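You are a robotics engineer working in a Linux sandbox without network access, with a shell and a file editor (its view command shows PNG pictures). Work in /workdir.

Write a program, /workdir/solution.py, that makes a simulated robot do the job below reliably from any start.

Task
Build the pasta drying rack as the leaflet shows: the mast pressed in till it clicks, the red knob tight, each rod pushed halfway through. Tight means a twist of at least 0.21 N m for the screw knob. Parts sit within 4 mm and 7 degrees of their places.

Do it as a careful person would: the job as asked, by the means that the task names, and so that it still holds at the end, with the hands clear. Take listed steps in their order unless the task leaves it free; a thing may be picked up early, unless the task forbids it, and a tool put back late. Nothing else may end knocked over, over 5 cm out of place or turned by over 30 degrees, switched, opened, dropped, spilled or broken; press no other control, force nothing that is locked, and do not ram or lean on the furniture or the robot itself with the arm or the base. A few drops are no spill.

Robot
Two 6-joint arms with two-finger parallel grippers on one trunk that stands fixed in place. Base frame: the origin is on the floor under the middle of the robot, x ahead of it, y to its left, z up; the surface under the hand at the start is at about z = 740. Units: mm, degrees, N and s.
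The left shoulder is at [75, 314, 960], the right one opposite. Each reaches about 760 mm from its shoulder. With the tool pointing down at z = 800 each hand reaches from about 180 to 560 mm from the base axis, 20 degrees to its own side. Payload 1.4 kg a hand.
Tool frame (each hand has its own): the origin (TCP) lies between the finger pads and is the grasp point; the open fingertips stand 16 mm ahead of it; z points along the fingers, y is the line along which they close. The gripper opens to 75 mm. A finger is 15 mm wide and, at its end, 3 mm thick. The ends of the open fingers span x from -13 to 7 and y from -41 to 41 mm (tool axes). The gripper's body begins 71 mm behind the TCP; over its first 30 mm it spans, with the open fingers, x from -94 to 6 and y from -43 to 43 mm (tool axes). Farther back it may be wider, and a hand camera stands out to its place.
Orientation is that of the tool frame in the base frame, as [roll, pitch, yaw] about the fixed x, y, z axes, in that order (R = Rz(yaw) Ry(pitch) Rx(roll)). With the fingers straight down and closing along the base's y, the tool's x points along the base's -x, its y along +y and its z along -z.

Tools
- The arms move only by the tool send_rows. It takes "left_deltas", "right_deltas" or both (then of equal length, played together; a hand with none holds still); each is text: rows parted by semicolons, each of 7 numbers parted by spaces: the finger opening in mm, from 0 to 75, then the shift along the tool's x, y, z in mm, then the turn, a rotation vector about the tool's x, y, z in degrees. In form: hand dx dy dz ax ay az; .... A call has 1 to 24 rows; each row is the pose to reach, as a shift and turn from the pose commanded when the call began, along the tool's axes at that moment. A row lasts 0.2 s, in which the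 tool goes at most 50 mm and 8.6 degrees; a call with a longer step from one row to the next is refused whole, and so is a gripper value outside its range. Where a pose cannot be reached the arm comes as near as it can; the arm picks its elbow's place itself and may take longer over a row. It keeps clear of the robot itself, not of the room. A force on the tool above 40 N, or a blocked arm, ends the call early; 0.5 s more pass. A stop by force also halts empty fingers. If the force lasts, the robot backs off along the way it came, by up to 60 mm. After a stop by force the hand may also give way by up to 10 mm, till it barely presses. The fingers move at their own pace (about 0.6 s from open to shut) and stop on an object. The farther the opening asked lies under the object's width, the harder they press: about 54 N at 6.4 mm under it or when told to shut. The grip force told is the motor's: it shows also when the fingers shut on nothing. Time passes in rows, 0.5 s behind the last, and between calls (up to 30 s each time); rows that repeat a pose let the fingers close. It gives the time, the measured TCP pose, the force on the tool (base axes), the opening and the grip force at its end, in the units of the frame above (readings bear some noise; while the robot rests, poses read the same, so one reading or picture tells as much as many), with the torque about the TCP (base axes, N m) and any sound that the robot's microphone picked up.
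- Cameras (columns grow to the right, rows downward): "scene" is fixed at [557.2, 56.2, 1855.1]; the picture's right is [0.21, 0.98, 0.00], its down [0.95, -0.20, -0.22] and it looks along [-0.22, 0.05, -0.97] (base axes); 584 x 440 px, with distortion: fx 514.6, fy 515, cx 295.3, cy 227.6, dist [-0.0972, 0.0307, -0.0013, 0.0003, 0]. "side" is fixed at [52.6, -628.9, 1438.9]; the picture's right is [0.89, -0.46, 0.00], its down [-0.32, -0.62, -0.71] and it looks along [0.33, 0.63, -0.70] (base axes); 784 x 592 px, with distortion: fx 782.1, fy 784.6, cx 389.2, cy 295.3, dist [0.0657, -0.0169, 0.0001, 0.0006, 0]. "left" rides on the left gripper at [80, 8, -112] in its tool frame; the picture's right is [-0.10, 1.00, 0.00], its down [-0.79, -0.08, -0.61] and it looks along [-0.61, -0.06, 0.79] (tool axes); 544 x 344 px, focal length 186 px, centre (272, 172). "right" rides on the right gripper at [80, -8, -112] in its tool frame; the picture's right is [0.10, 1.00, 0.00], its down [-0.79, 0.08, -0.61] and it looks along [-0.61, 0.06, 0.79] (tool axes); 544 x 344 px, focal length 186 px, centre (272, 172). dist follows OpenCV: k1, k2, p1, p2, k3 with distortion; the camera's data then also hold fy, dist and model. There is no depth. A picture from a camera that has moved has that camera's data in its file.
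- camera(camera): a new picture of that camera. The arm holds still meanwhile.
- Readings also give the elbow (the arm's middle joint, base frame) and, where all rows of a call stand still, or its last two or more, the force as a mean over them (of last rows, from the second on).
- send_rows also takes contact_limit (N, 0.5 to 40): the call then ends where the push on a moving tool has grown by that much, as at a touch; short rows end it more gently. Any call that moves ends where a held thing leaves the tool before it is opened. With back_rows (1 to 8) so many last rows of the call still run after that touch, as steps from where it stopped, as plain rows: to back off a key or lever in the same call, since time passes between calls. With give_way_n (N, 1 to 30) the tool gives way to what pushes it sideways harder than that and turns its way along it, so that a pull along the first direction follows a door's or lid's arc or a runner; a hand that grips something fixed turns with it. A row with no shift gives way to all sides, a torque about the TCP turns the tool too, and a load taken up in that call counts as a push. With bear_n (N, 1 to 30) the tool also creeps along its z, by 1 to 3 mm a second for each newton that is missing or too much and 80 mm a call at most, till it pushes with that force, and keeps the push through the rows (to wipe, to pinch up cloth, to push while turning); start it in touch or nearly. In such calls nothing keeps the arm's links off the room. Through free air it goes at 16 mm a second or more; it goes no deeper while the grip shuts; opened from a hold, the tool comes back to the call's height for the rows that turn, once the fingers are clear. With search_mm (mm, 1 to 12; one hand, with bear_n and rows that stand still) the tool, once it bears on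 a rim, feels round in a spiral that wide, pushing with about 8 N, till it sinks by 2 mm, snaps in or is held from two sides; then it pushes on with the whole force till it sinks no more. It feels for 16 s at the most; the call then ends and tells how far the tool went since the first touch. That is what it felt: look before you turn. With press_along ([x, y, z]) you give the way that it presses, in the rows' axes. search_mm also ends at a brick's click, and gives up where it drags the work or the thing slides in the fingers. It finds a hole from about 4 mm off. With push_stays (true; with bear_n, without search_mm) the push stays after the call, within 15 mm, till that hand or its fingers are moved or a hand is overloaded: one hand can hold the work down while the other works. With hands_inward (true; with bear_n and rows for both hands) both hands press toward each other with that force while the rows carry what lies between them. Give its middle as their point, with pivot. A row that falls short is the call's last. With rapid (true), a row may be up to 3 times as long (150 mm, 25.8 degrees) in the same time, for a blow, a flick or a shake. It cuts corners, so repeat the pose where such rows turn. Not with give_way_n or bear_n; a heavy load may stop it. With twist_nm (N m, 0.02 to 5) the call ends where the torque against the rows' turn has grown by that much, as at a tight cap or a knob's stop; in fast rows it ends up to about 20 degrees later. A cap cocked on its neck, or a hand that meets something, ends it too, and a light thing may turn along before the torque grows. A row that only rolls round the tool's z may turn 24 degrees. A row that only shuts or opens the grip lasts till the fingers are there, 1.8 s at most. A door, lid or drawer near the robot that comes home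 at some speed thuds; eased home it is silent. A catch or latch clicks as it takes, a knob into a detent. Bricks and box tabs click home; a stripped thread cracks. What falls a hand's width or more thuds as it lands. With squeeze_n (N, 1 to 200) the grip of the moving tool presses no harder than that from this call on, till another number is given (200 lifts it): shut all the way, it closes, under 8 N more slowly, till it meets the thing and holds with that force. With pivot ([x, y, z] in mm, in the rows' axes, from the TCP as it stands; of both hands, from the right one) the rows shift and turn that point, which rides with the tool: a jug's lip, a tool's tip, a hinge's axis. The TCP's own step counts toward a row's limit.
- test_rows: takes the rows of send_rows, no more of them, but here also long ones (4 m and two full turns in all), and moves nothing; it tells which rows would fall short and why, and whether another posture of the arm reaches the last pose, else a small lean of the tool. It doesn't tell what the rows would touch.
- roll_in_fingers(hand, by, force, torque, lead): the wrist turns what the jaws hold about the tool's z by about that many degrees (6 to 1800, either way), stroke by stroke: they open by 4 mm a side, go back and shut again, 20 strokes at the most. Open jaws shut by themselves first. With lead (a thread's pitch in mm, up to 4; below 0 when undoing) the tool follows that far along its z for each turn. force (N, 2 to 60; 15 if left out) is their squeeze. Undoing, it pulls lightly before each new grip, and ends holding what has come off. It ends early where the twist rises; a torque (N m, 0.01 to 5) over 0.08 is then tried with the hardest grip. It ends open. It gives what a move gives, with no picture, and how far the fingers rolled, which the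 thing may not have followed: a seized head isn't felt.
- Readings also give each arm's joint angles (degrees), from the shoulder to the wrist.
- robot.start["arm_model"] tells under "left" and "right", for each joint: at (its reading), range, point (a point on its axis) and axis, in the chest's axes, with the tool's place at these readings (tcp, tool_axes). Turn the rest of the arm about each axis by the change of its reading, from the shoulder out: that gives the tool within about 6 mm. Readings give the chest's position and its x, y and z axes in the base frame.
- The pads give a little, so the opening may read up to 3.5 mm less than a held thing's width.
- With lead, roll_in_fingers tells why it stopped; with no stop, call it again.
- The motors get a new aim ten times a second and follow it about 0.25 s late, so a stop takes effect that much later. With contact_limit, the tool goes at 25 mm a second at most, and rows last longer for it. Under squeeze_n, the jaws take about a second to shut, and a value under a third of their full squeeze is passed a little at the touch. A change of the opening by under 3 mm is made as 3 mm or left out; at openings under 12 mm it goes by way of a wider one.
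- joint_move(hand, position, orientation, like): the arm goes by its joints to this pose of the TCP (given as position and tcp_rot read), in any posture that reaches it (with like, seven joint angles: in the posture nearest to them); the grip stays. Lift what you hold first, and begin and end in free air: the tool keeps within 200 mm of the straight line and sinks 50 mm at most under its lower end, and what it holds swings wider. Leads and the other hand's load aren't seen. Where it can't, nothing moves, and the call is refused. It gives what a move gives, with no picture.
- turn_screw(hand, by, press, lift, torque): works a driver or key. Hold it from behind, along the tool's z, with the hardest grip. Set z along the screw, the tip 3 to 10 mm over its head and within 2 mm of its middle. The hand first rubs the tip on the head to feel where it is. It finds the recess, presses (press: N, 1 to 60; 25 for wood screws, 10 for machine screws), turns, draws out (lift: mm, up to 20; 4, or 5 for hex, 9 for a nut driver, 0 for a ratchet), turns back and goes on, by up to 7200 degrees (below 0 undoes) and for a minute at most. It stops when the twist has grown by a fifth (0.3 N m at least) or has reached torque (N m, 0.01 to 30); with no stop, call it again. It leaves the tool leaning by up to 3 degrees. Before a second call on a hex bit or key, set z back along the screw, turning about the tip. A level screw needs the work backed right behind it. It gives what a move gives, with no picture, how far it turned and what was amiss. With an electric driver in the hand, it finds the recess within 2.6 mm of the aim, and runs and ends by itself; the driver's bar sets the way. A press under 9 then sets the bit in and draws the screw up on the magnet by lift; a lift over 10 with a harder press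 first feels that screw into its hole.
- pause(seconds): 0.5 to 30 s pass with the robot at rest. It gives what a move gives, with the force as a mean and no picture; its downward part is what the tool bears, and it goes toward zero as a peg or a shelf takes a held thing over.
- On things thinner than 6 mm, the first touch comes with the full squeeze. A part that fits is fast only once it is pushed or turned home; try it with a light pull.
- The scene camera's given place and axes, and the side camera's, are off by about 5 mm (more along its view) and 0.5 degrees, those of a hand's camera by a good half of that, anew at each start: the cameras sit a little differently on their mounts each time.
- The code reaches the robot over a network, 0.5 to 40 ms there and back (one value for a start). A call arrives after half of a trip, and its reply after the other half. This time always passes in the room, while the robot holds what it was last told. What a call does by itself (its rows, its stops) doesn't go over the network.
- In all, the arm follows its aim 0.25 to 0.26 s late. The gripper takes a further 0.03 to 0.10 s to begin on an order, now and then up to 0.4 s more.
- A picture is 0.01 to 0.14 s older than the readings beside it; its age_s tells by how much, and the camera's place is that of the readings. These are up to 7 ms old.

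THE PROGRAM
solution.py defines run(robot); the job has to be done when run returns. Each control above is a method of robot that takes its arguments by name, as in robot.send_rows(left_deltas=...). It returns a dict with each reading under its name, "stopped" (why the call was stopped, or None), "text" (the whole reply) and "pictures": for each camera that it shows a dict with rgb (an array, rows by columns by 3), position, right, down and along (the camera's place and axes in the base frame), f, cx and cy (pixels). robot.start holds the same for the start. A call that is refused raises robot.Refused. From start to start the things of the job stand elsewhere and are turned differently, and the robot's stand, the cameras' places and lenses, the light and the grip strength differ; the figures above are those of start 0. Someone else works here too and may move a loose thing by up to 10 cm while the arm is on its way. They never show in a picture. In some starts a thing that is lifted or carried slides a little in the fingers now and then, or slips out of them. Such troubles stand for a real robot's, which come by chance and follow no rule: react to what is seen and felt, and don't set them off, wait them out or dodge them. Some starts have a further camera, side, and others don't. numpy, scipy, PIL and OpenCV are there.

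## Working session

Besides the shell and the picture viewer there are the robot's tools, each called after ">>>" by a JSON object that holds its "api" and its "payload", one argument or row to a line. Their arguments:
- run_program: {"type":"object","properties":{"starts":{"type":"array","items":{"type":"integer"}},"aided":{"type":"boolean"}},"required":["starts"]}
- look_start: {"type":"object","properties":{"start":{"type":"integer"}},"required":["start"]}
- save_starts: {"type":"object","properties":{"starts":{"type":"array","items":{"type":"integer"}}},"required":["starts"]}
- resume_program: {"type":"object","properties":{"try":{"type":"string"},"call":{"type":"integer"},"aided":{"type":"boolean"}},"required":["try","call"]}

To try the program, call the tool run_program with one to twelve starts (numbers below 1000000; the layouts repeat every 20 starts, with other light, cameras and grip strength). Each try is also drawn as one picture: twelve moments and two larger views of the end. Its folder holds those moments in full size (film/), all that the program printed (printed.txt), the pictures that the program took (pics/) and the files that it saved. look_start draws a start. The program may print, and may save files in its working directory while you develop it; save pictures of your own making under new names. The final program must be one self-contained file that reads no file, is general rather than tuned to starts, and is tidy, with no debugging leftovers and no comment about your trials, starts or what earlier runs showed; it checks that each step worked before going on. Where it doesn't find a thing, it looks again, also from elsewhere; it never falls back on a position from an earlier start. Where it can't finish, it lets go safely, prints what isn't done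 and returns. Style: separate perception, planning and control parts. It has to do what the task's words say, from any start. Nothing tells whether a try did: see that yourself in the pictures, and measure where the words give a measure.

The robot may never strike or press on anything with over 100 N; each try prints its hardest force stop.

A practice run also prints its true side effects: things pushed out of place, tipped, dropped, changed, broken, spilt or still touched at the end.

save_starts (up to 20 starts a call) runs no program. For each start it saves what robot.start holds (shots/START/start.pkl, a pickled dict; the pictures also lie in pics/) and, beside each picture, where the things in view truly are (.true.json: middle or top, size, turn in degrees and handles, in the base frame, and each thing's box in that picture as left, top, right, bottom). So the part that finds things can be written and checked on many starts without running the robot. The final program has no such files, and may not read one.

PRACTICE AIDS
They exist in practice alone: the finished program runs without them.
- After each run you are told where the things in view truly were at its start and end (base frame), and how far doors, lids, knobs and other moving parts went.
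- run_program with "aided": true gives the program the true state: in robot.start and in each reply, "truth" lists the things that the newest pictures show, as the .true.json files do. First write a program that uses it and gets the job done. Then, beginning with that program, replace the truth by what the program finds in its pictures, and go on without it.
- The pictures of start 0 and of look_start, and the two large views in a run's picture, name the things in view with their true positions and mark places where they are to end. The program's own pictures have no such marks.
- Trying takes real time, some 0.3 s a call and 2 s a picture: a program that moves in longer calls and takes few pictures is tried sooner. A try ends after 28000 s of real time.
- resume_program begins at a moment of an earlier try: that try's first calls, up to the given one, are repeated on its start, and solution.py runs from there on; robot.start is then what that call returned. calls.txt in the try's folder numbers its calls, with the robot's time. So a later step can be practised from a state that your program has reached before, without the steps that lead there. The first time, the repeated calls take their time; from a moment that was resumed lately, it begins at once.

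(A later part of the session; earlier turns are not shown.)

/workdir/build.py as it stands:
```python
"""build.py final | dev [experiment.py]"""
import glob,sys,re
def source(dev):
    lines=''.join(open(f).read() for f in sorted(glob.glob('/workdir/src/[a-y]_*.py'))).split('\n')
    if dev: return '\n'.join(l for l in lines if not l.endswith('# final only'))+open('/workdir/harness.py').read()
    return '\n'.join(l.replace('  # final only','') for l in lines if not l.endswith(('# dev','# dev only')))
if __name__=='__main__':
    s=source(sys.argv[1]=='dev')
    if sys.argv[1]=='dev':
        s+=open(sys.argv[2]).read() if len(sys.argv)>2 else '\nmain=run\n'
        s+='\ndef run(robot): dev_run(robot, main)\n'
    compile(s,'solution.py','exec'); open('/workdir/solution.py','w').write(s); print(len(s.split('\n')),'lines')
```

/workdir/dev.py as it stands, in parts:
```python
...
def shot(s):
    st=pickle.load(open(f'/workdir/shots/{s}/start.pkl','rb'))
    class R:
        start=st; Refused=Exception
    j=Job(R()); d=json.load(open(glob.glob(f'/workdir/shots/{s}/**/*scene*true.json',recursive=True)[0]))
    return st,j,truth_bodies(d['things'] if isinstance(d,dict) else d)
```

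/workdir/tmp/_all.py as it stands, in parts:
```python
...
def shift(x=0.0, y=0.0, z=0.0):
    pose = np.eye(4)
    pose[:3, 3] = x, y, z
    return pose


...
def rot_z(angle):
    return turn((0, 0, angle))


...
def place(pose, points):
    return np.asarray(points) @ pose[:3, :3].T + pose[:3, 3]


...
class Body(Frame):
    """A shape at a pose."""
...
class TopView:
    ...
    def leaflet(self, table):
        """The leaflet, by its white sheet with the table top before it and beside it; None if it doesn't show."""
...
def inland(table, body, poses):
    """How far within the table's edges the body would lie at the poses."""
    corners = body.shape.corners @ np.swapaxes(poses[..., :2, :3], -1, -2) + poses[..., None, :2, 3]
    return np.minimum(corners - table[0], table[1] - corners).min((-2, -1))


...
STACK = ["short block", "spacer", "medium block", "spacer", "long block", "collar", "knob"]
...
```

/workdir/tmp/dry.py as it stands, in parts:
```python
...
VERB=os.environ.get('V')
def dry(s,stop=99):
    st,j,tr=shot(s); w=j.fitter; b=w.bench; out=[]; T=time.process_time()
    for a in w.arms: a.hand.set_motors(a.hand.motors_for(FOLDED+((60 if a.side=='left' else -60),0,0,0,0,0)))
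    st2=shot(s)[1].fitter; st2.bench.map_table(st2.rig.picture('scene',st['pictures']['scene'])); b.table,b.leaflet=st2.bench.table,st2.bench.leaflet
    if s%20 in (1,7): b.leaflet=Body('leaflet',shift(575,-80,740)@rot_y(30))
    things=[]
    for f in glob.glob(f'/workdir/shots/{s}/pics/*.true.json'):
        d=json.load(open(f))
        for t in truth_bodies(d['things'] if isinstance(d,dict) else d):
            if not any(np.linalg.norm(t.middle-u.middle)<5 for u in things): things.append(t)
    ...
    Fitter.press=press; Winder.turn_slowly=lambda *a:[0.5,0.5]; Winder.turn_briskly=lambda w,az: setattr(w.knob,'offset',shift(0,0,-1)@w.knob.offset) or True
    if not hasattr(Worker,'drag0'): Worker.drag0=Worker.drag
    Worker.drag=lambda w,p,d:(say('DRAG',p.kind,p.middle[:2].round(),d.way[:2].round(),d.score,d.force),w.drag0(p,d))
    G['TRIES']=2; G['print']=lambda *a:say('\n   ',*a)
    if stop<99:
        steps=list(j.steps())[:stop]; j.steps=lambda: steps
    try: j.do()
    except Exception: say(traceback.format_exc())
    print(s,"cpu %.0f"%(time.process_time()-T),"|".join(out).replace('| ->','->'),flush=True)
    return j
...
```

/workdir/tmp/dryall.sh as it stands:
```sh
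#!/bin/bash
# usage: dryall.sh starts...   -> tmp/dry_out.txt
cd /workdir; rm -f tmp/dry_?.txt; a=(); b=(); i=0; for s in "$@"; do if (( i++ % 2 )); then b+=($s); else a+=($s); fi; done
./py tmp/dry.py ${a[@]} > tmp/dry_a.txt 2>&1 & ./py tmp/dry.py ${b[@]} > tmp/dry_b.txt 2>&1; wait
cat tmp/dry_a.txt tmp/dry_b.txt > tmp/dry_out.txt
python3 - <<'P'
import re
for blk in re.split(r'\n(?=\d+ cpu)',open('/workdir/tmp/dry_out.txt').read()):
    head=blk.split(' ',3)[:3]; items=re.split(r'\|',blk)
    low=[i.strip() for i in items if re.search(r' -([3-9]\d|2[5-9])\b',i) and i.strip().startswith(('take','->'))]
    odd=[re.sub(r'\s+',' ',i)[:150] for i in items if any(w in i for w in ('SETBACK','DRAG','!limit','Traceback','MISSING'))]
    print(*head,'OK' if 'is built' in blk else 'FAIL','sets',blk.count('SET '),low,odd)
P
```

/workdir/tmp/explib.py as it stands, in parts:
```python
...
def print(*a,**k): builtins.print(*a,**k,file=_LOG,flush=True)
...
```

```bash
cd /workdir; grep -v " pic \|STATE\|trials" runs/034_start95/log.txt | awk '$1>=25 && $1<=215' | cut -c1-150 | head -90
```

```text
  25   52.6 grip width 27.60 28.00
  27   54.3 in hand [-0.11 0.60 -0.64 0.06 0.08 0.18] [0.93 83.00]
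  27   54.3 set down mast -12.62 [321.17 -303.51 754.00]
  29   59.6 in hand [1.20 -0.16 0.22 -0.14 -0.07 0.11] [0.96 83.00]
  36   67.5 take mast right -14.51 [-7.79 0.00 129.73] [0.07 0.42 -0.91]
  41   74.2 at grip [0.66 0.09 0.71 -0.31 0.38 -0.10]
  42   75.5 grip width 27.60 28.00
  44   77.2 in hand [1.89 -0.63 -2.88 -0.03 1.04 -0.29] [0.71 49.00]
  44   77.2 approach mast right -11.96 stop 0.00 [531.72 -90.57 881.92] [0.68 -0.61 -0.40]
  46   83.6 doubts [0.75 1.06 2.36]
  50   95.2   rack pushed? [25.90 3.71 14.80]
  50   95.2 in hand [-1.75 0.98 3.72 -1.98 -0.61 -0.71] [0.78 50.00 0.75 59.00]
  50   95.2   align True 33.68 [3.29 5.75 0.00 0.89 0.03 1.99] [0.46 0.73]
  58  102.1   rack pushed? [39.97 30.74 30.39]
  58  102.1 in hand [-0.86 0.77 0.31 -1.66 -1.09 -0.59] [0.81 48.00 0.74 77.00]
  58  102.1   align True 3.98 [-0.21 -0.70 0.00 0.06 -0.25 1.56] [0.35 0.39]
  65  107.1   rack pushed? [36.58 26.66 26.68]
  65  107.1 in hand [-0.18 0.31 -0.68 -1.13 0.10 -0.51] [0.81 48.00 0.77 77.00]
  65  107.1   align True 3.92 [-0.55 0.08 0.00 0.24 -0.19 2.72] [0.31 0.36]
  72  112.2   rack pushed? [35.46 25.22 25.51]
  72  112.2 in hand [-0.09 0.25 -0.08 -0.91 -0.01 -0.44] [0.79 48.00 0.76 76.00]
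  72  112.2   align True 3.77 [0.18 -0.50 0.00 0.49 -0.40 3.21] [0.31 0.34]
  79  117.0   rack pushed? [38.86 26.45 28.42]
  79  117.0 in hand [-0.13 0.29 -0.20 -0.92 -0.03 -0.37] [0.81 48.00 0.73 77.00]
  79  117.0   align True 3.47 [-0.11 0.58 0.00 1.47 -0.39 3.34] [0.30 0.34]
  85  124.3   push 0.0 N left 18.36 [0.03 2.28 0.00 0.56 -0.08 0.26] [0.02 1.59 -1.59 1.38 2.09 0.89]
  86  125.6   push 0.0 N left 18.02 [0.36 0.78 0.00 0.44 -0.03 -0.04] [-0.14 1.59 -0.64 0.21 1.71 0.45]
  87  126.9   push 1.5 N left 17.53 [-0.72 0.94 0.00 0.34 -0.12 0.09] [0.04 2.03 1.02 -1.20 0.41 -0.04]
  88  128.2   push 3.0 N left 17.30 [2.86 -1.03 0.00 -0.29 -0.66 0.24] [-0.45 2.46 1.20 -0.50 -2.50 0.33]
  90  128.2 in hand [1.76 0.21 -3.26 0.41 1.37 0.26] [0.77 48.00 0.58 71.00]
  90  128.2   stuck at -0.59 [-1.53 1.73 0.00 0.23 0.63 -0.12]
  94  130.9   rack pushed? [38.32 29.00 28.54]
  94  130.9 in hand [-0.75 -0.26 0.79 1.03 -0.22 0.35] [0.73 48.00 0.69 74.00]
  94  130.9   align True 1.10 [-0.72 -3.21 0.00 -0.66 0.13 -1.02] [0.38 0.39]
 101  135.6   rack pushed? [33.10 23.75 23.34]
 101  135.6 in hand [-0.15 0.14 -0.05 -0.27 -0.22 -0.05] [0.81 48.00 0.56 73.00]
 101  135.6   align True 1.09 [0.09 -0.14 0.00 -1.41 0.29 0.55] [0.41 0.36]
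 108  140.0   rack pushed? [39.12 30.07 29.24]
 108  140.0 in hand [0.40 -0.21 -1.28 0.77 0.44 0.28] [0.79 48.00 0.68 74.00]
 108  140.0   align True 1.22 [-1.40 -1.68 0.00 -1.19 0.72 -0.76] [0.34 0.35]
 115  144.8 in hand [-0.04 -0.16 -0.18 0.74 0.01 0.33] [0.77 48.00 0.60 70.00]
 115  144.8   align True 1.84 [-1.38 0.02 0.00 -0.25 0.59 -2.22] [0.33 0.34]
 122  149.4   rack pushed? [40.67 31.12 31.18]
 122  149.4 in hand [0.08 -0.15 0.19 0.61 -0.07 0.23] [0.81 48.00 0.62 69.00]
 122  149.4   align True 2.32 [-0.63 0.57 0.00 -0.78 0.44 -2.27] [0.32 0.33]
 128  156.7   push 0.0 N left 15.16 [0.68 0.67 0.00 0.06 -0.04 -0.04] [0.03 -1.77 0.91 -1.07 0.03 -0.52]
 129  158.0   push 0.0 N left 13.67 [-0.90 1.11 0.00 -0.32 -0.72 0.48] [-0.05 1.02 1.05 -1.36 -0.12 0.67]
 130  159.3   push 1.5 N left 13.48 [0.49 0.15 0.00 -0.41 -0.83 0.29] [-0.82 1.46 1.44 -1.21 -1.88 0.87]
 131  160.6   push 3.0 N left 13.63 [0.60 -0.16 0.00 -0.44 -0.88 0.28] [-0.83 2.00 1.66 -0.89 -3.07 0.86]
 133  160.6   rack pushed? [39.72 30.34 31.03]
 133  160.6 in hand [-0.79 0.24 1.51 -0.65 -0.54 -0.26] [0.77 48.00 0.78 72.00]
 133  160.6   stuck at -3.65 [2.36 1.39 0.00 -0.26 -1.44 1.03]
 137  164.2   rack pushed? [39.56 30.03 29.74]
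 137  164.2 in hand [-0.02 -0.06 -0.63 0.63 0.10 0.39] [0.81 48.00 0.60 68.00]
 137  164.2   align True -2.08 [1.86 -0.49 0.00 0.25 -0.13 -1.05] [0.36 0.37]
 144  169.1   rack pushed? [42.96 32.25 32.44]
 144  169.1 in hand [0.51 -0.09 1.07 0.52 -0.10 0.26] [0.81 48.00 0.64 74.00]
 144  169.1   align True -0.12 [0.31 -1.29 0.00 0.06 0.24 -1.54] [0.33 0.34]
 151  173.8 in hand [-0.29 -0.14 0.04 0.53 -0.06 0.19] [0.81 48.00 0.64 73.00]
 151  173.8   align True 1.15 [0.59 -2.48 0.00 -0.88 0.24 -1.34] [0.31 0.33]
 158  178.2   rack pushed? [41.92 32.23 32.00]
 158  178.2 in hand [0.74 -0.13 -0.59 0.20 -0.06 0.08] [0.79 48.00 0.62 72.00]
 158  178.2   align True 1.97 [-0.42 -0.58 0.00 -0.08 0.07 -2.09] [0.34 0.33]
 165  183.0   rack pushed? [42.78 32.76 33.04]
 165  183.0 in hand [0.47 0.04 -0.09 0.37 0.04 0.27] [0.79 48.00 0.63 71.00]
 165  183.0   align True 2.04 [-1.46 -2.09 0.00 -0.77 0.31 -2.03] [0.29 0.32]
 171  190.1   push 0.0 N left 9.56 [1.31 -0.88 0.00 -0.47 -0.06 -0.18] [-0.28 -2.42 1.34 -1.55 -0.16 -0.65]
 172  192.2   push 8.0 N left 0.01 [-0.64 -0.15 0.00 -0.10 0.97 -0.22] [-0.00 0.19 2.38 1.16 -4.43 -0.91]
 173  193.9   push 14.0 N left 0.28 [-0.14 -0.27 0.00 0.06 0.13 -0.11] [0.31 3.25 3.46 2.14 -8.32 -0.84]
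 174  194.6 !! right hand out of reach, approached as far as the arm can: row 1 (row 1: the arm would meet the other arm; short by 31.0 mm and 5.0 deg
 176  196.3 !! right hand out of reach, approached as far as the arm can: row 2 (row 2: the arm would meet the other arm; short by 12.0 mm and 2.0 deg
 178  198.0 !! right hand out of reach, approached as far as the arm can: row 2 (row 2: the arm would meet the other arm; short by 6.0 mm and 1.0 degr
 180  199.7 !! right hand out of reach, approached as far as the arm can: row 2 (row 2: the arm would meet the other arm; short by 15.0 mm and 3.0 deg
 182  201.3 !! right hand out of reach, approached as far as the arm can: row 2 (row 2: the arm would meet the other arm; short by 6.0 mm and 1.0 degr
 185  205.3 SETBACK at 'press the mast in': the mast doesn't click  ['attempt', 'raise_mast', 'mount', 'press']
 187  206.7 approach mast right -13.15 stop 0.00 [532.15 -100.51 881.55] [0.63 0.66 -0.41]
 188  212.0 doubts [0.58 0.77 1.77]
 192  220.6 in hand [-0.79 -0.36 1.08 1.28 -0.02 0.48] [0.79 48.00 0.91 53.00]
 192  220.6   align True 29.58 [-1.50 3.92 0.00 0.36 0.80 -1.08] [0.28 0.40]
 199  225.8 in hand [0.54 -0.12 -0.53 0.19 -0.05 0.09] [0.92 48.00 0.98 61.00]
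 199  225.8   align True 2.25 [-0.53 -1.79 0.00 -0.34 0.02 -0.39] [0.23 0.27]
 202  227.1 in hand [-0.01 -0.02 0.42 -0.03 0.04 -0.06] [0.88 48.00 0.98 61.00]
 202  227.1   align True 2.34 [0.16 -0.32 0.00 -0.17 -0.08 0.06] [0.22 0.25]
 203  229.0   push 0.0 N left 13.80 [0.54 0.30 0.00 -0.05 -0.07 0.24] [-0.06 0.66 0.52 -2.23 -0.16 0.62]
 204  230.3   push 0.0 N left 13.54 [0.74 -0.06 0.00 0.05 -0.35 -0.11] [0.02 1.46 0.51 -2.64 0.41 0.20]
 205  231.6   push 1.5 N left 13.20 [1.27 0.52 0.00 -0.07 -0.38 0.06] [0.26 1.93 0.54 -0.94 0.60 -0.96]
 206  232.9   push 3.0 N left 2.58 [-0.73 -2.20 0.00 0.00 0.19 -0.15] [-0.07 0.98 0.48 1.40 0.95 -0.65]
 207  234.6   push 8.0 N left -0.98 [0.43 -0.03 0.00 -0.14 -0.17 0.04] [0.30 2.52 2.15 6.74 1.22 0.51]
 208  236.6 !! stops so far: 1 | stopped in row 5 (right hand): the arm was blocked; the commanded pose is now the measured one
 211  240.5 !! stops so far: 2 | stopped in row 7 (right hand): the arm was blocked; the commanded pose is now the measured one
```

```bash
cd /workdir; grep -v " pic \|STATE\|trials" runs/034_start103/log.txt | awk '$1>=150 && $1<=215' | cut -c1-150 | head -50; echo;  grep -v " pic \|STATE\|trials" runs/034_start91/log.txt | awk '$1>=125 && $1<=150' | cut -c1-150; echo; grep -v " pic \|STATE\|trials" runs/034_start86/log.txt | awk '$1>=540 && $1<=600' | cut -c1-150
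```

```text
 155  217.1 in hand [1.77 0.24 -4.50 0.31 -3.54 0.37] [0.79 24.00 0.12 25.00]
 155  217.1   align True 3.31 [-4.79 0.53 0.00 0.17 -2.54 -0.38] [0.79 0.30]
 162  221.7 in hand [-1.23 -0.28 4.78 0.23 6.58 0.02] [1.00 22.00 0.00 27.00]
 162  221.7   align True -0.40 [3.72 0.85 0.00 0.00 5.53 -0.27] [1.24 0.30]
 169  226.6 in hand [-0.28 -0.12 0.04 0.06 -0.31 -0.17] [1.00 21.00 0.00 29.00]
 169  226.6   align True 2.78 [-0.11 -0.60 0.00 -0.50 1.69 -0.04] [0.88 0.34]
 170  229.1   push 0.0 N left 97.67 [0.70 -1.26 0.00 0.00 -0.26 -0.19] [0.44 -1.38 1.21 -1.29 1.28 -0.58]
 171  230.4   push 0.0 N left 94.74 [-0.41 0.49 0.00 0.18 -0.45 -0.09] [0.17 0.48 1.24 -1.26 -1.02 0.19]
 172  231.7   push 0.0 N left 94.16 [1.06 0.43 0.00 0.19 -0.66 0.10] [-0.34 0.98 1.37 -1.00 -0.91 -0.10]
 173  233.0   push 1.5 N left 80.44 [-0.78 -0.72 0.00 -0.67 0.75 0.09] [-0.27 0.75 0.57 1.44 -1.02 0.41]
 174  235.1   push 0.0 N left 73.91 [0.65 -0.14 0.00 1.60 -1.66 -0.01] [0.06 0.37 1.46 -1.00 1.17 0.24]
 175  237.1   push 1.5 N left 73.17 [2.25 -0.29 0.00 1.73 -2.43 -0.46] [-0.33 3.16 2.36 -0.21 -2.02 0.74]
 176  239.0   push 3.0 N left 72.53 [2.58 -0.67 0.00 1.74 -2.48 -0.57] [-0.56 3.71 2.81 0.88 -2.72 0.70]
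 177  240.9   push 4.5 N left 71.70 [2.88 -0.97 0.00 1.66 -2.55 -0.67] [-0.56 4.16 3.19 1.97 -3.58 0.70]
 179  245.9 SETBACK at 'put the spacer on': the spacer sticks on the mast  ['attempt', 'stack_up', 'mount', 'lower']
 181  247.3 approach spacer right -8.34 stop 0.00 [363.29 38.46 961.11] [0.80 0.10 -0.59]
 181  247.3 doubts [0.82 1.14 1.96]
 183  247.3 in hand [-0.56 0.07 -1.30 0.21 -4.23 0.10] [1.00 22.00 0.09 35.00]
 183  247.3   align True 48.57 [-0.54 -0.28 0.00 0.22 -4.28 -0.75] [0.77 0.32]
 186  251.5 in hand [-0.13 -0.04 0.19 0.05 0.03 0.01] [1.00 22.00 0.00 29.00]
 186  251.5   align True 3.46 [0.69 0.21 0.00 -0.03 0.06 -0.12] [0.77 0.33]
 188  254.5   push 0.0 N left 95.07 [-0.66 0.34 0.00 0.19 0.12 0.13] [-0.07 -1.25 0.56 -0.77 -0.42 -0.53]
 189  255.8   push 0.0 N left 88.76 [-0.74 0.09 0.00 -0.18 0.03 0.17] [-0.09 -1.35 0.83 -1.05 1.06 -0.20]
 190  257.7   push 0.0 N left 72.76 [-0.49 -0.52 0.00 0.71 -0.58 0.10] [-0.45 -0.44 1.18 -1.23 0.05 0.35]
 191  259.6   push 0.8 N left 52.15 [-0.90 -0.05 0.00 0.23 -0.61 -0.03] [-0.13 1.72 0.79 -0.26 0.36 0.41]
 192  261.6   push 0.8 N left 32.80 [-0.67 0.05 0.00 0.16 -0.41 -0.07] [-0.64 1.60 1.37 -0.95 -1.26 -0.24]
 193  263.4   push 0.8 N left 13.58 [-0.83 0.06 0.00 0.15 -0.37 -0.03] [-0.64 1.69 1.34 -0.99 -1.23 -0.54]
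 194  265.0   push 0.8 N left 4.52 [-1.15 -0.10 0.00 0.15 -0.38 0.05] [-0.65 1.84 1.20 -0.94 -1.19 -0.46]
 195  266.3   push 1.5 N left 2.63 [-1.02 -0.01 0.00 0.04 -0.32 -0.04] [-0.67 1.84 1.30 -0.31 -1.53 -0.07]
 196  267.6   push 3.0 N left 1.01 [-1.04 -0.08 0.00 -0.16 -0.25 0.11] [-0.67 2.17 1.53 0.90 -2.03 -0.46]
 201  271.1 released spacer -0.05 [-0.20 0.12 0.00 -0.15 -0.14 -0.24] [1.00 24.00 0.90 20.00]
 201  271.1 DONE put the spacer on
 201  271.1 take medium block left -9.94 [7.60 -0.01 18.62] [0.62 0.45 -0.64]
 206  279.6 at grip [-0.19 0.20 0.23 0.04 0.06 0.05]
 207  280.7 grip width 35.50 36.00
 209  282.4 in hand [-0.78 -0.21 0.17 0.32 0.17 -0.25] [0.97 40.00]
 209  282.4 approach medium block left -7.61 stop 0.00 [381.21 39.72 988.17] [0.76 0.09 -0.64]
 211  291.3 doubts [0.50 0.62 0.85]
 214  295.8 in hand [0.14 0.32 -0.04 -0.31 0.06 -0.17] [1.00 40.00 0.99 70.00]
 214  295.8   align True 48.33 [0.79 -0.04 0.00 0.05 -0.27 0.54] [0.23 0.25]

 125  185.1   slide [-60.97 38.63 0.00 0.00 0.00 -12.29] 11.82
 126  188.0   slide [-18.59 7.12 0.00 0.00 0.00 -7.03] 9.84
 127  190.5   slide [-3.25 5.97 0.00 0.00 0.00 1.20] 10.85
 131  194.3 DONE set the rack within reach
 131  194.3 take short block left -23.84 [-43.64 0.02 28.26] [0.41 0.71 -0.57]
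 133  197.0 SETBACK at 'put the short block on': the short block has been moved  ['attempt', 'stack_up', 'mount', 'fetch', 'take']
 135  198.6 fetch short block None -11.95
 135  198.6 take short block left -11.95 [24.05 0.01 20.46] [0.13 0.22 -0.97]
 137  201.3 SETBACK at 'put the short block on': the short block has been moved  ['attempt', 'stack_up', 'mount', 'fetch', 'take']
 142  211.6 fetch short block -41.87 -10.80
 142  211.6 take short block left -10.80 [13.73 0.01 20.58] [0.20 0.32 -0.93]
 148  220.2 at grip [0.14 0.34 0.04 0.46 -0.24 -0.01]
 149  221.3 grip width 35.70 36.00

 543  875.2 DONE tighten the knob
 543  875.2 take rod right -22.71 [-4.90 -0.00 76.60] [0.72 0.26 -0.64]
 551  889.2 at grip [0.19 -0.38 0.79 -1.66 1.00 -0.59]
 552  890.4 grip width 8.40 10.00
 554  892.1 in hand [-1.12 -0.14 -2.98 -0.08 0.82 0.01] [1.00 12.00]
 554  892.1 SETBACK at 'push rod 1 through the short block': the rod sits badly in the fingers  ['attempt', 'thread_rod', 'mount', 'approach']
 556  893.9 set down rod -14.08 [346.77 216.38 745.00]
 561  917.2 in hand [-0.02 0.02 0.91 0.04 -0.45 0.01] [1.00 14.00]
 568  925.0 take rod left -6.90 [-13.44 0.00 183.26] [0.15 0.46 -0.87]
 576  944.6 at grip [0.09 -0.02 0.00 -0.11 0.08 0.31]
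 577  945.7 grip width 8.40 10.00
 579  947.4 in hand [-0.81 0.85 -1.74 0.06 0.52 0.22] [0.97 40.00]
 579  947.4 approach rod left -1.54 stop 0.00 [441.38 82.76 935.33] [0.54 -0.81 -0.23]
 580  952.4 doubts [0.65 0.80 1.21]
 584  958.5 in hand [0.34 -0.73 0.79 -0.00 -0.25 -0.18] [1.00 40.00 0.95 104.00 1.00 103.00]
 584  958.5   align True 28.55 [1.53 -3.05 0.00 0.53 0.26 -0.08] [0.42 0.31]
 590  962.8 in hand [0.35 -0.36 0.76 -0.05 -0.16 -0.10] [1.00 40.00 0.96 105.00 0.99 91.00]
 590  962.8   align True 4.34 [0.39 -0.42 0.00 -0.45 0.38 -0.63] [0.39 0.28]
 591  965.5   push 0.0 N left 145.83 [0.65 0.50 0.00 -0.31 -0.09 -0.17] [-0.38 -1.95 0.87 -0.71 -0.28 0.79]
 592  967.0   push 0.0 N left 144.57 [1.97 0.23 0.00 0.66 -1.27 0.00] [-0.49 -1.79 1.25 -0.18 0.57 0.70]
 593  968.5   push 1.5 N left 131.20 [-0.83 0.39 0.00 -0.76 1.61 -0.29] [-0.34 -1.88 0.85 1.01 1.20 0.67]
 594  970.7   push 0.0 N left 110.99 [0.17 -0.22 0.00 -0.26 0.24 -0.20] [-0.33 -1.86 1.02 -0.97 -0.57 -0.06]
 595  972.6   push 0.0 N left 91.03 [-0.26 0.48 0.00 -0.41 0.19 -0.08] [-0.43 -1.83 0.99 -1.15 -0.66 0.41]
 596  974.5   push 0.0 N left 70.57 [0.71 -0.29 0.00 -0.52 -0.07 -0.12] [-0.34 -1.57 0.62 -0.85 -0.33 -0.09]
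 597  976.3   push 0.0 N left 49.87 [0.37 0.78 0.00 0.02 -0.04 -0.11] [-0.37 -1.48 0.53 -0.48 -0.47 0.67]
 598  978.0   push 0.0 N left 29.62 [0.64 -0.38 0.00 -0.35 -0.03 -0.18] [-0.34 -1.51 0.69 -0.71 -0.43 -0.11]
 599  979.8   push 0.0 N left 10.03 [0.95 0.45 0.00 0.03 -0.13 0.01] [-0.31 -1.41 0.78 -0.78 -0.32 0.36]
```

```bash
cd /workdir; ls runs/034_start95/fit | head -40 | tr '\n' ' '; cat mont.py | head -20; ls runs/034_start95/film; grep -v " pic \|STATE\|trials" runs/034_start95/log.txt | awk '$1>=205 && $1<=240' | cut -c1-190
```

```text
0003_scene.jpg 0005_left.jpg 0007_left.jpg 0009_left.jpg 0012_right.jpg 0014_right.jpg 0016_right.jpg 0020_right.jpg 0027_right.jpg 0029_right.jpg 0036_right.jpg 0038_right.jpg 0044_right.jpg 0049_right.jpg 0050_left.jpg 0057_right.jpg 0058_left.jpg 0064_right.jpg 0065_left.jpg 0071_right.jpg 0072_left.jpg 0078_right.jpg 0079_left.jpg 0089_right.jpg 0090_left.jpg 0093_right.jpg 0094_left.jpg 0100_right.jpg 0101_left.jpg 0107_right.jpg 0108_left.jpg 0114_right.jpg 0115_left.jpg 0121_right.jpg 0122_left.jpg 0132_right.jpg 0133_left.jpg 0136_right.jpg 0137_left.jpg 0143_right.jpg import cv2,numpy as np,sys
out=sys.argv[1]; n=int(sys.argv[2]); sc=float(sys.argv[3]); fs=sys.argv[4:]
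ims=[]
for f in fs:
    im=cv2.imread(f); im=cv2.resize(im,None,fx=sc,fy=sc,interpolation=cv2.INTER_CUBIC if sc>1 else cv2.INTER_AREA); cv2.putText(im,f.split('/')[-1][:-4],(5,16),0,0.55,(0,255,255),1); ims.append(im)
H=max(i.shape[0] for i in ims); W=max(i.shape[1] for i in ims)
ims=[cv2.copyMakeBorder(i,0,H-i.shape[0],0,W-i.shape[1],0) for i in ims]
while len(ims)%n: ims.append(ims[0]*0)
cv2.imwrite(out,np.vstack([np.hstack(ims[i:i+n]) for i in range(0,len(ims),n)]))
00_0s.png
01_154s.png
02_376s.png
03_869s.png
04_1581s.png
05_1651s.png
06_1713s.png
07_1762s.png
08_1820s.png
09_1875s.png
10_1895s.png
11_1911s.png
 205  231.6   push 1.5 N left 13.20 [1.27 0.52 0.00 -0.07 -0.38 0.06] [0.26 1.93 0.54 -0.94 0.60 -0.96]
 206  232.9   push 3.0 N left 2.58 [-0.73 -2.20 0.00 0.00 0.19 -0.15] [-0.07 0.98 0.48 1.40 0.95 -0.65]
 207  234.6   push 8.0 N left -0.98 [0.43 -0.03 0.00 -0.14 -0.17 0.04] [0.30 2.52 2.15 6.74 1.22 0.51]
 208  236.6 !! stops so far: 1 | stopped in row 5 (right hand): the arm was blocked; the commanded pose is now the measured one
 211  240.5 !! stops so far: 2 | stopped in row 7 (right hand): the arm was blocked; the commanded pose is now the measured one
 214  244.9 !! stops so far: 3 | stopped in row 10 (right hand): the arm was blocked; the commanded pose is now the measured one
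 214  244.9 SOUND heard: snap ['stopped', 'text', 't', 'heard', 'stops so far', 'stopped in row 10 (right hand)', 'pictures']
 221  249.8 released mast -0.59 [0.53 0.17 0.00 0.08 0.32 0.24] [0.94 81.00 1.00 52.00]
 221  249.8 DONE press the mast in
 221  249.8 goal [350.00 0.00] 89.03 from [536.81 -96.58 755.61] 48.14 [] ((-8.666729676400072), 'right')
 228  261.0 at grip [-0.12 -0.57 0.56 0.29 -0.11 0.37]
 229  262.1 grip width 27.60 28
 229  262.1   slide [-186.18 97.39 -0.64 -0.02 0.06 40.68] 7.00
 230  264.8   slide [-158.04 85.62 0.00 0.00 0.00 35.93] 10.50
 231  267.3   slide [-117.91 64.28 0.00 0.00 0.00 27.85] 10.09
 232  269.8   slide [-80.46 46.86 0.00 0.00 0.00 20.58] 10.77
 233  272.3   slide [-43.16 27.45 0.00 0.00 0.00 12.41] 11.19
 234  275.1   slide [-0.43 3.91 0.00 0.00 0.00 1.80] 9.79
 238  279.0 DONE set the rack within reach
 238  279.0 take short block left -12.82 [-41.07 -0.01 19.21] [-0.10 0.70 -0.71]
```

```bash
cd /workdir; R=runs/034_start95; python3 mont.py tmp/m.png 2 1.2 $R/fit/0057_right.jpg $R/fit/0058_left.jpg $R/fit/0121_right.jpg $R/fit/0122_left.jpg $R/film/01_154s.png $R/fit/0199_left.jpg
```

```text
(no output)
```

View /workdir/tmp/m.png

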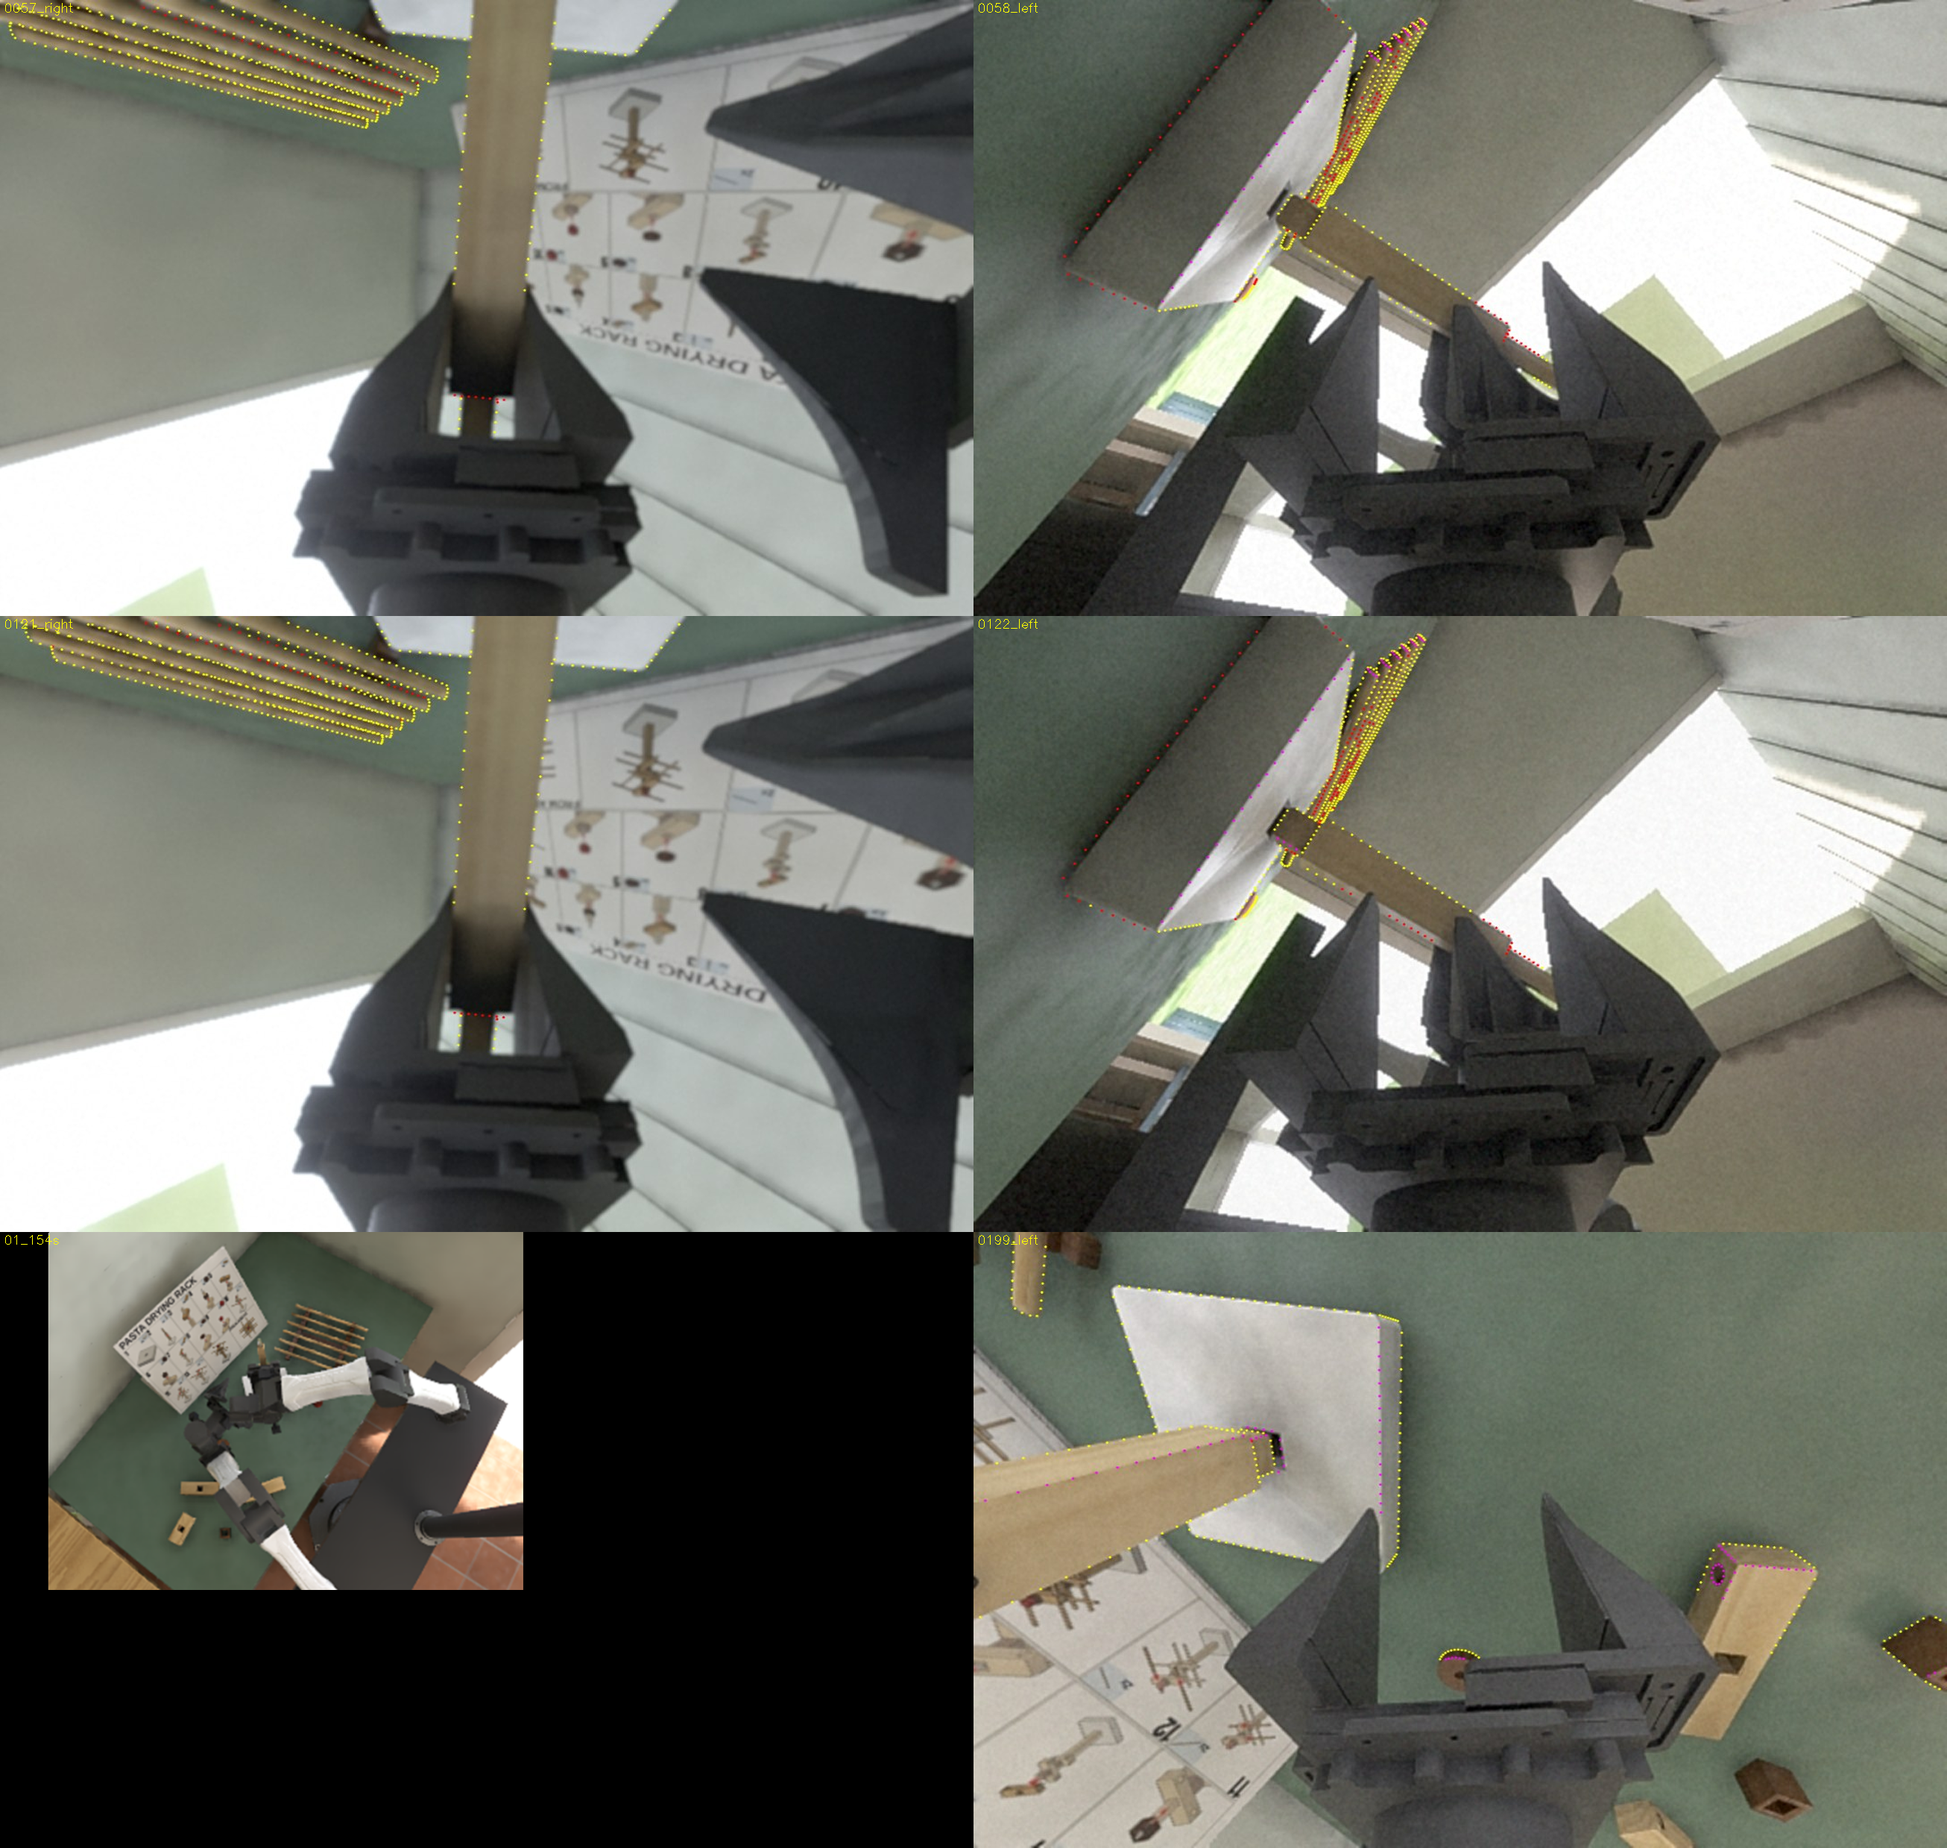

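```bash
cd /workdir; cat dev.py | head -60; grep -n "^class Lie" -A22 src/*.py | cut -c1-170
```

```text
import glob,pickle,json,sys,os
import numpy as np
np.set_printoptions(precision=2,suppress=True,linewidth=220)
import build
_src=build.source(True); open('/workdir/tmp/_all.py','w').write(_src); G={'__name__':'sol'}; exec(compile(_src,'/workdir/tmp/_all.py','exec'),G)
globals().update({k:v for k,v in G.items() if not k.startswith('__')}); Dev=G['_Dev']
NAMES={'marble foot':'foot','rack mast':'mast','short cross block':'short block','medium cross block':'medium block','long cross block':'long block','square spacer':'spacer','round collar':'collar','screw knob':'knob','drying rod':'rod','rod rest':'rest'}
def truth_bodies(things):
    out=[]
    for t in things:
        k=NAMES.get(t['name'])
        if k not in SHAPES: continue
        P=shift(*t['centre'])@rot_z(t['yaw'])
        if t['tilt']>45: P=P@rot_x(-90)
        out.append(Body(k,P@shift(*-SHAPES[k].middle)))
    return out
def overlay(pic,bodies,scale=3,colour=(0,255,255),img=None,others=()):
    im=img if img is not None else cv2.resize((255*(pic.rgb/255)**0.75).astype(np.uint8)[:,:,::-1],None,fx=scale,fy=scale,interpolation=cv2.INTER_CUBIC)
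    e=Edges(pic,bodies,others)
    for u,o in zip(e.pixels,e.outline):
        cv2.circle(im,tuple(np.round(((u+0.5)*scale-0.5)*16).astype(int)),int(6+3*scale),colour if o else (255,0,255),-1,cv2.LINE_AA,4)
    return im
def grid(ims,n,out='/workdir/tmp/a.png'):
    H=max(i.shape[0] for i in ims); W=max(i.shape[1] for i in ims)
    ims=[cv2.copyMakeBorder(i,0,H-i.shape[0],0,W-i.shape[1],0) for i in ims]
    while len(ims)%n: ims.append(ims[0]*0)
    cv2.imwrite(out,np.vstack([np.hstack(ims[i:i+n]) for i in range(0,len(ims),n)]))
def read_pose(o,h):
    T=shift(*o[h+'_position']); T[:3,:3]=Rotation.from_euler('xyz',o[h+'_tcp_rot'],degrees=True).as_matrix(); return T
def read_log(run):
    f=open(f'/workdir/runs/{run}/log.pkl','rb'); st=pickle.load(f); log=[]
    if isinstance(st,tuple): return st
    while True:
        try: log.append(pickle.load(f))
        except Exception: return st,log
def walk(run):
    st,log=read_log(run); cur=dict(st); out=[]
    for n,k,o in log:
        cur=dict(cur); cur.update(o); out.append((n,k,cur))
    return st,out
class Replay:
    """Gives back the logged replies from call n+1 on."""
    Refused=Exception
    def __init__(s,run): s.start,s.log=read_log(run); s.first=int(open(f'/workdir/runs/{run}/first.txt').read())
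    def __getattr__(s,name):
        def call(**k):
            Dev.n+=1; n,kk,o=s.log[Dev.n-s.first]; assert n==name,(n,name); return o
        return call
def redo(run,n,replay=None):
    f=glob.glob(f'/workdir/runs/{run}/st/%04d_*'%n)[0]; w,name,a,k=load_state(f,replay or Replay(run)); cwd=os.getcwd(); os.chdir('/workdir/tmp')
    try: return w,getattr(w,name)(*a,**k)
    finally: os.chdir(cwd)
def plot(panels,out='/workdir/tmp/a.png',W=1100,H=220):
    ims=[]
    for title,series in panels:
        im=np.full((H,W,3),255,np.uint8); series=[np.asarray(s,float) for s in series]; lo=min(np.nanmin(s) for s in series); hi=max(np.nanmax(s) for s in series)+1e-9
        for s,c in zip(series,[(200,0,0),(0,0,220),(0,150,0),(0,150,200),(150,0,150)]):
            pts=np.column_stack([np.linspace(10,W-10,len(s)),H-10-(s-lo)/(hi-lo)*(H-30)]).astype(np.int32); cv2.polylines(im,[pts],False,c,1,cv2.LINE_AA)
            for p in pts: cv2.circle(im,tuple(p),2,c,-1)
        cv2.putText(im,'%s  [%.2f, %.2f]'%(title,lo,hi),(10,14),0,.5,(0,0,0)); im[-1]=0; ims.append(im)
src/b_parts.py:128:class Lie:
src/b_parts.py-129-    """A way for a part to lie: its pose from the place on the table under its middle."""
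src/b_parts.py-130-
src/b_parts.py-131-    def __init__(self, kind, tipped=(0, 0, 0), period=180.0, lift=0.0, usual=True):
src/b_parts.py-132-        corners = place(turn(tipped), SHAPES[kind].corners)
src/b_parts.py-133-        low, high = corners.min(0), corners.max(0)
src/b_parts.py-134-        self.kind, self.period, self.usual, self.lift, self.size = kind, period, usual, lift, high - low
src/b_parts.py-135-        self.pose = shift(*-(low + high)[:2] / 2, lift - low[2]) @ turn(tipped)
src/b_parts.py-136-        self.heights = TABLE_Z + lift + self.size[2] * np.array([0, 0.5, 1])
src/b_parts.py-137-
src/b_parts.py-138-    def at(self, x, y, yaw):
src/b_parts.py-139-        return shift(x, y, TABLE_Z) @ rot_z(yaw) @ self.pose
src/b_parts.py-140-
src/b_parts.py-141-
src/b_parts.py-142-LIES = [Lie("foot", period=90), Lie("mast", (0, 90, 0), 360), Lie("rod", (0, 90, 0), lift=12),
src/b_parts.py-143-        Lie("spacer", period=90), Lie("collar", period=0), Lie("knob", period=0),
src/b_parts.py-144-        *(Lie(kind) for kind in BLOCK_LENGTH), *(Lie(kind, (90, 0, 0), usual=False) for kind in BLOCK_LENGTH),
src/b_parts.py-145-        Lie("rod", (0, 90, 0), usual=False), Lie("spacer", (0, 90, 0), usual=False),
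src/b_parts.py-146-        Lie("knob", (0, 180, 0), 0, usual=False), Lie("knob", (0, 90, 0), 360, usual=False)]
src/b_parts.py-147-
src/b_parts.py-148-
src/b_parts.py-149-class Body(Frame):
src/b_parts.py-150-    """A shape at a pose."""
```

```bash
cd /workdir; python3 - <<'EOF'
s=open('tmp/dry.py').read()
s=s.replace("def dry(s,stop=99):\n    st,j,tr=shot(s);","def dry(seed,stop=99):\n    s=seed%20 if seed>=1000 else seed\n    st,j,tr=shot(s);")
s=s.replace("    for t in things:\n        b.parts.append(t)","    if seed>=1000: things=shuffle(things,seed,b)\n    for t in things:\n        b.parts.append(t)")
s=s.replace('print(s,"cpu','print(seed,"cpu')
s=s.replace("def dry(seed","""def outline(t,grow):
    c=place(t.pose,t.shape.corners)[:,:2].astype(np.float32); (x,y),(w,h),a=cv2.minAreaRect(c); return ((x,y),(w+grow,h+grow),a)
def shuffle(things,seed,b):
    rng=np.random.default_rng(seed); small=[t for t in things if t.kind in STACK and t.kind!='knob']; spots=[t.middle for t in small]
    for _ in range(5000):
        new=[]; order=rng.permutation(len(small))
        for t in things:
            m=t.middle; to=m; yaw=0
            if t in small: to=np.r_[spots[order[small.index(t)]][:2]+rng.uniform(-35,35,2),m[2]]; yaw=rng.uniform(0,360)
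            elif t.kind in('foot','knob'): to=m+np.r_[rng.uniform(-30,30,2),0]; yaw=rng.uniform(0,360)
            elif t.kind=='mast': to=m+np.r_[rng.uniform(-25,25,2),0]; yaw=rng.uniform(-8,8)+180*rng.integers(2)*0
            new.append(Body(t.kind,shift(*to)@rot_z(yaw)@shift(*-m)@t.pose))
        fixed=[Body('leaflet',b.leaflet.pose)] if b.leaflet else []
        ok=all(cv2.rotatedRectangleIntersection(outline(p,12),outline(q,12))[0]==0 for p,q in itertools.combinations(new+fixed,2) if not(p.kind in('rod','leaflet') and q.kind in('rod','leaflet')))
        if ok and all(inland(b.table,t,t.pose)>5 for t in new if t.kind!='rod'): return new
    print('no shuffle'); return things
def dry(seed""",1)
open('tmp/dry.py','w').write(s)
EOF
time tmp/dryall.sh $(seq 1000 1027) 2>&1 | cut -c1-330; grep -c "no shuffle" tmp/dry_out.txt
```

```text
1000 cpu 15 OK sets 0 [] ['DRAG medium block [627.00 303.00] [-68.00 -17.00] -6 0']
1002 cpu 5 FAIL sets 0 [] ['DRAG spacer [183.00 315.00] [70.00 5.00] -34 3', " SETBACK at 'put the spacer on': no clear path ['attempt', 'stack_up', 'mount', 'fetch', '<lambda>', 'drag', 'go']", 'DRAG spacer [183.00 315.00] [70.00 5.00] -34 3', " SETBACK at 'put the spacer on': no clear path ['attempt', 'stack_up', 'mount', 'fet
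1004 cpu 14 OK sets 0 [] []
1006 cpu 15 OK sets 2 [] []
1008 cpu 16 OK sets 2 [] []
1010 cpu 17 OK sets 2 [] []
1012 cpu 20 OK sets 3 [] ['DRAG spacer [698.00 49.00] [-44.00 54.00] -13 0']
1014 cpu 8 FAIL sets 2 [] [" SETBACK at 'set the knob on': the knob can't be gripped ['attempt', 'set_knob', 'mount', 'fetch']", " SETBACK at 'set the knob on': the knob can't be gripped ['attempt', 'set_knob', 'mount', 'fetch']"]
1016 cpu 14 OK sets 1 [] []
1018 cpu 15 OK sets 1 [] []
1020 cpu 15 OK sets 1 [] []
1022 cpu 14 OK sets 2 [] []
1024 cpu 14 OK sets 0 [] []
1026 cpu 18 OK sets 2 [] []
1001 cpu 15 OK sets 2 [] []
1003 cpu 14 OK sets 2 [] []
1005 cpu 21 OK sets 3 [] ['DRAG medium block [606.00 414.00] [-64.00 -29.00] -6 0']
1007 cpu 19 OK sets 3 ['take knob r -27'] []
1009 cpu 19 OK sets 3 [] ['DRAG medium block [748.00 238.00] [-120.00 5.00] -24 0']
1011 cpu 14 OK sets 1 [] []
1013 cpu 14 OK sets 1 [] []
1015 cpu 19 OK sets 1 [] []
1017 cpu 17 OK sets 2 [] []
1019 cpu 16 OK sets 1 ['take rod r -26'] []
1021 cpu 14 OK sets 1 [] []
1023 cpu 12 OK sets 1 [] []
1025 cpu 19 OK sets 1 [] ['DRAG medium block [762.00 85.00] [-113.00 40.00] -49 3', 'DRAG long block [628.00 407.00] [-70.00 7.00] -7 0']
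1027 cpu 14 OK sets 2 ['take rod r -27'] []
0
real	3m52.304s
user	7m9.672s
sys	0m2.301s
```

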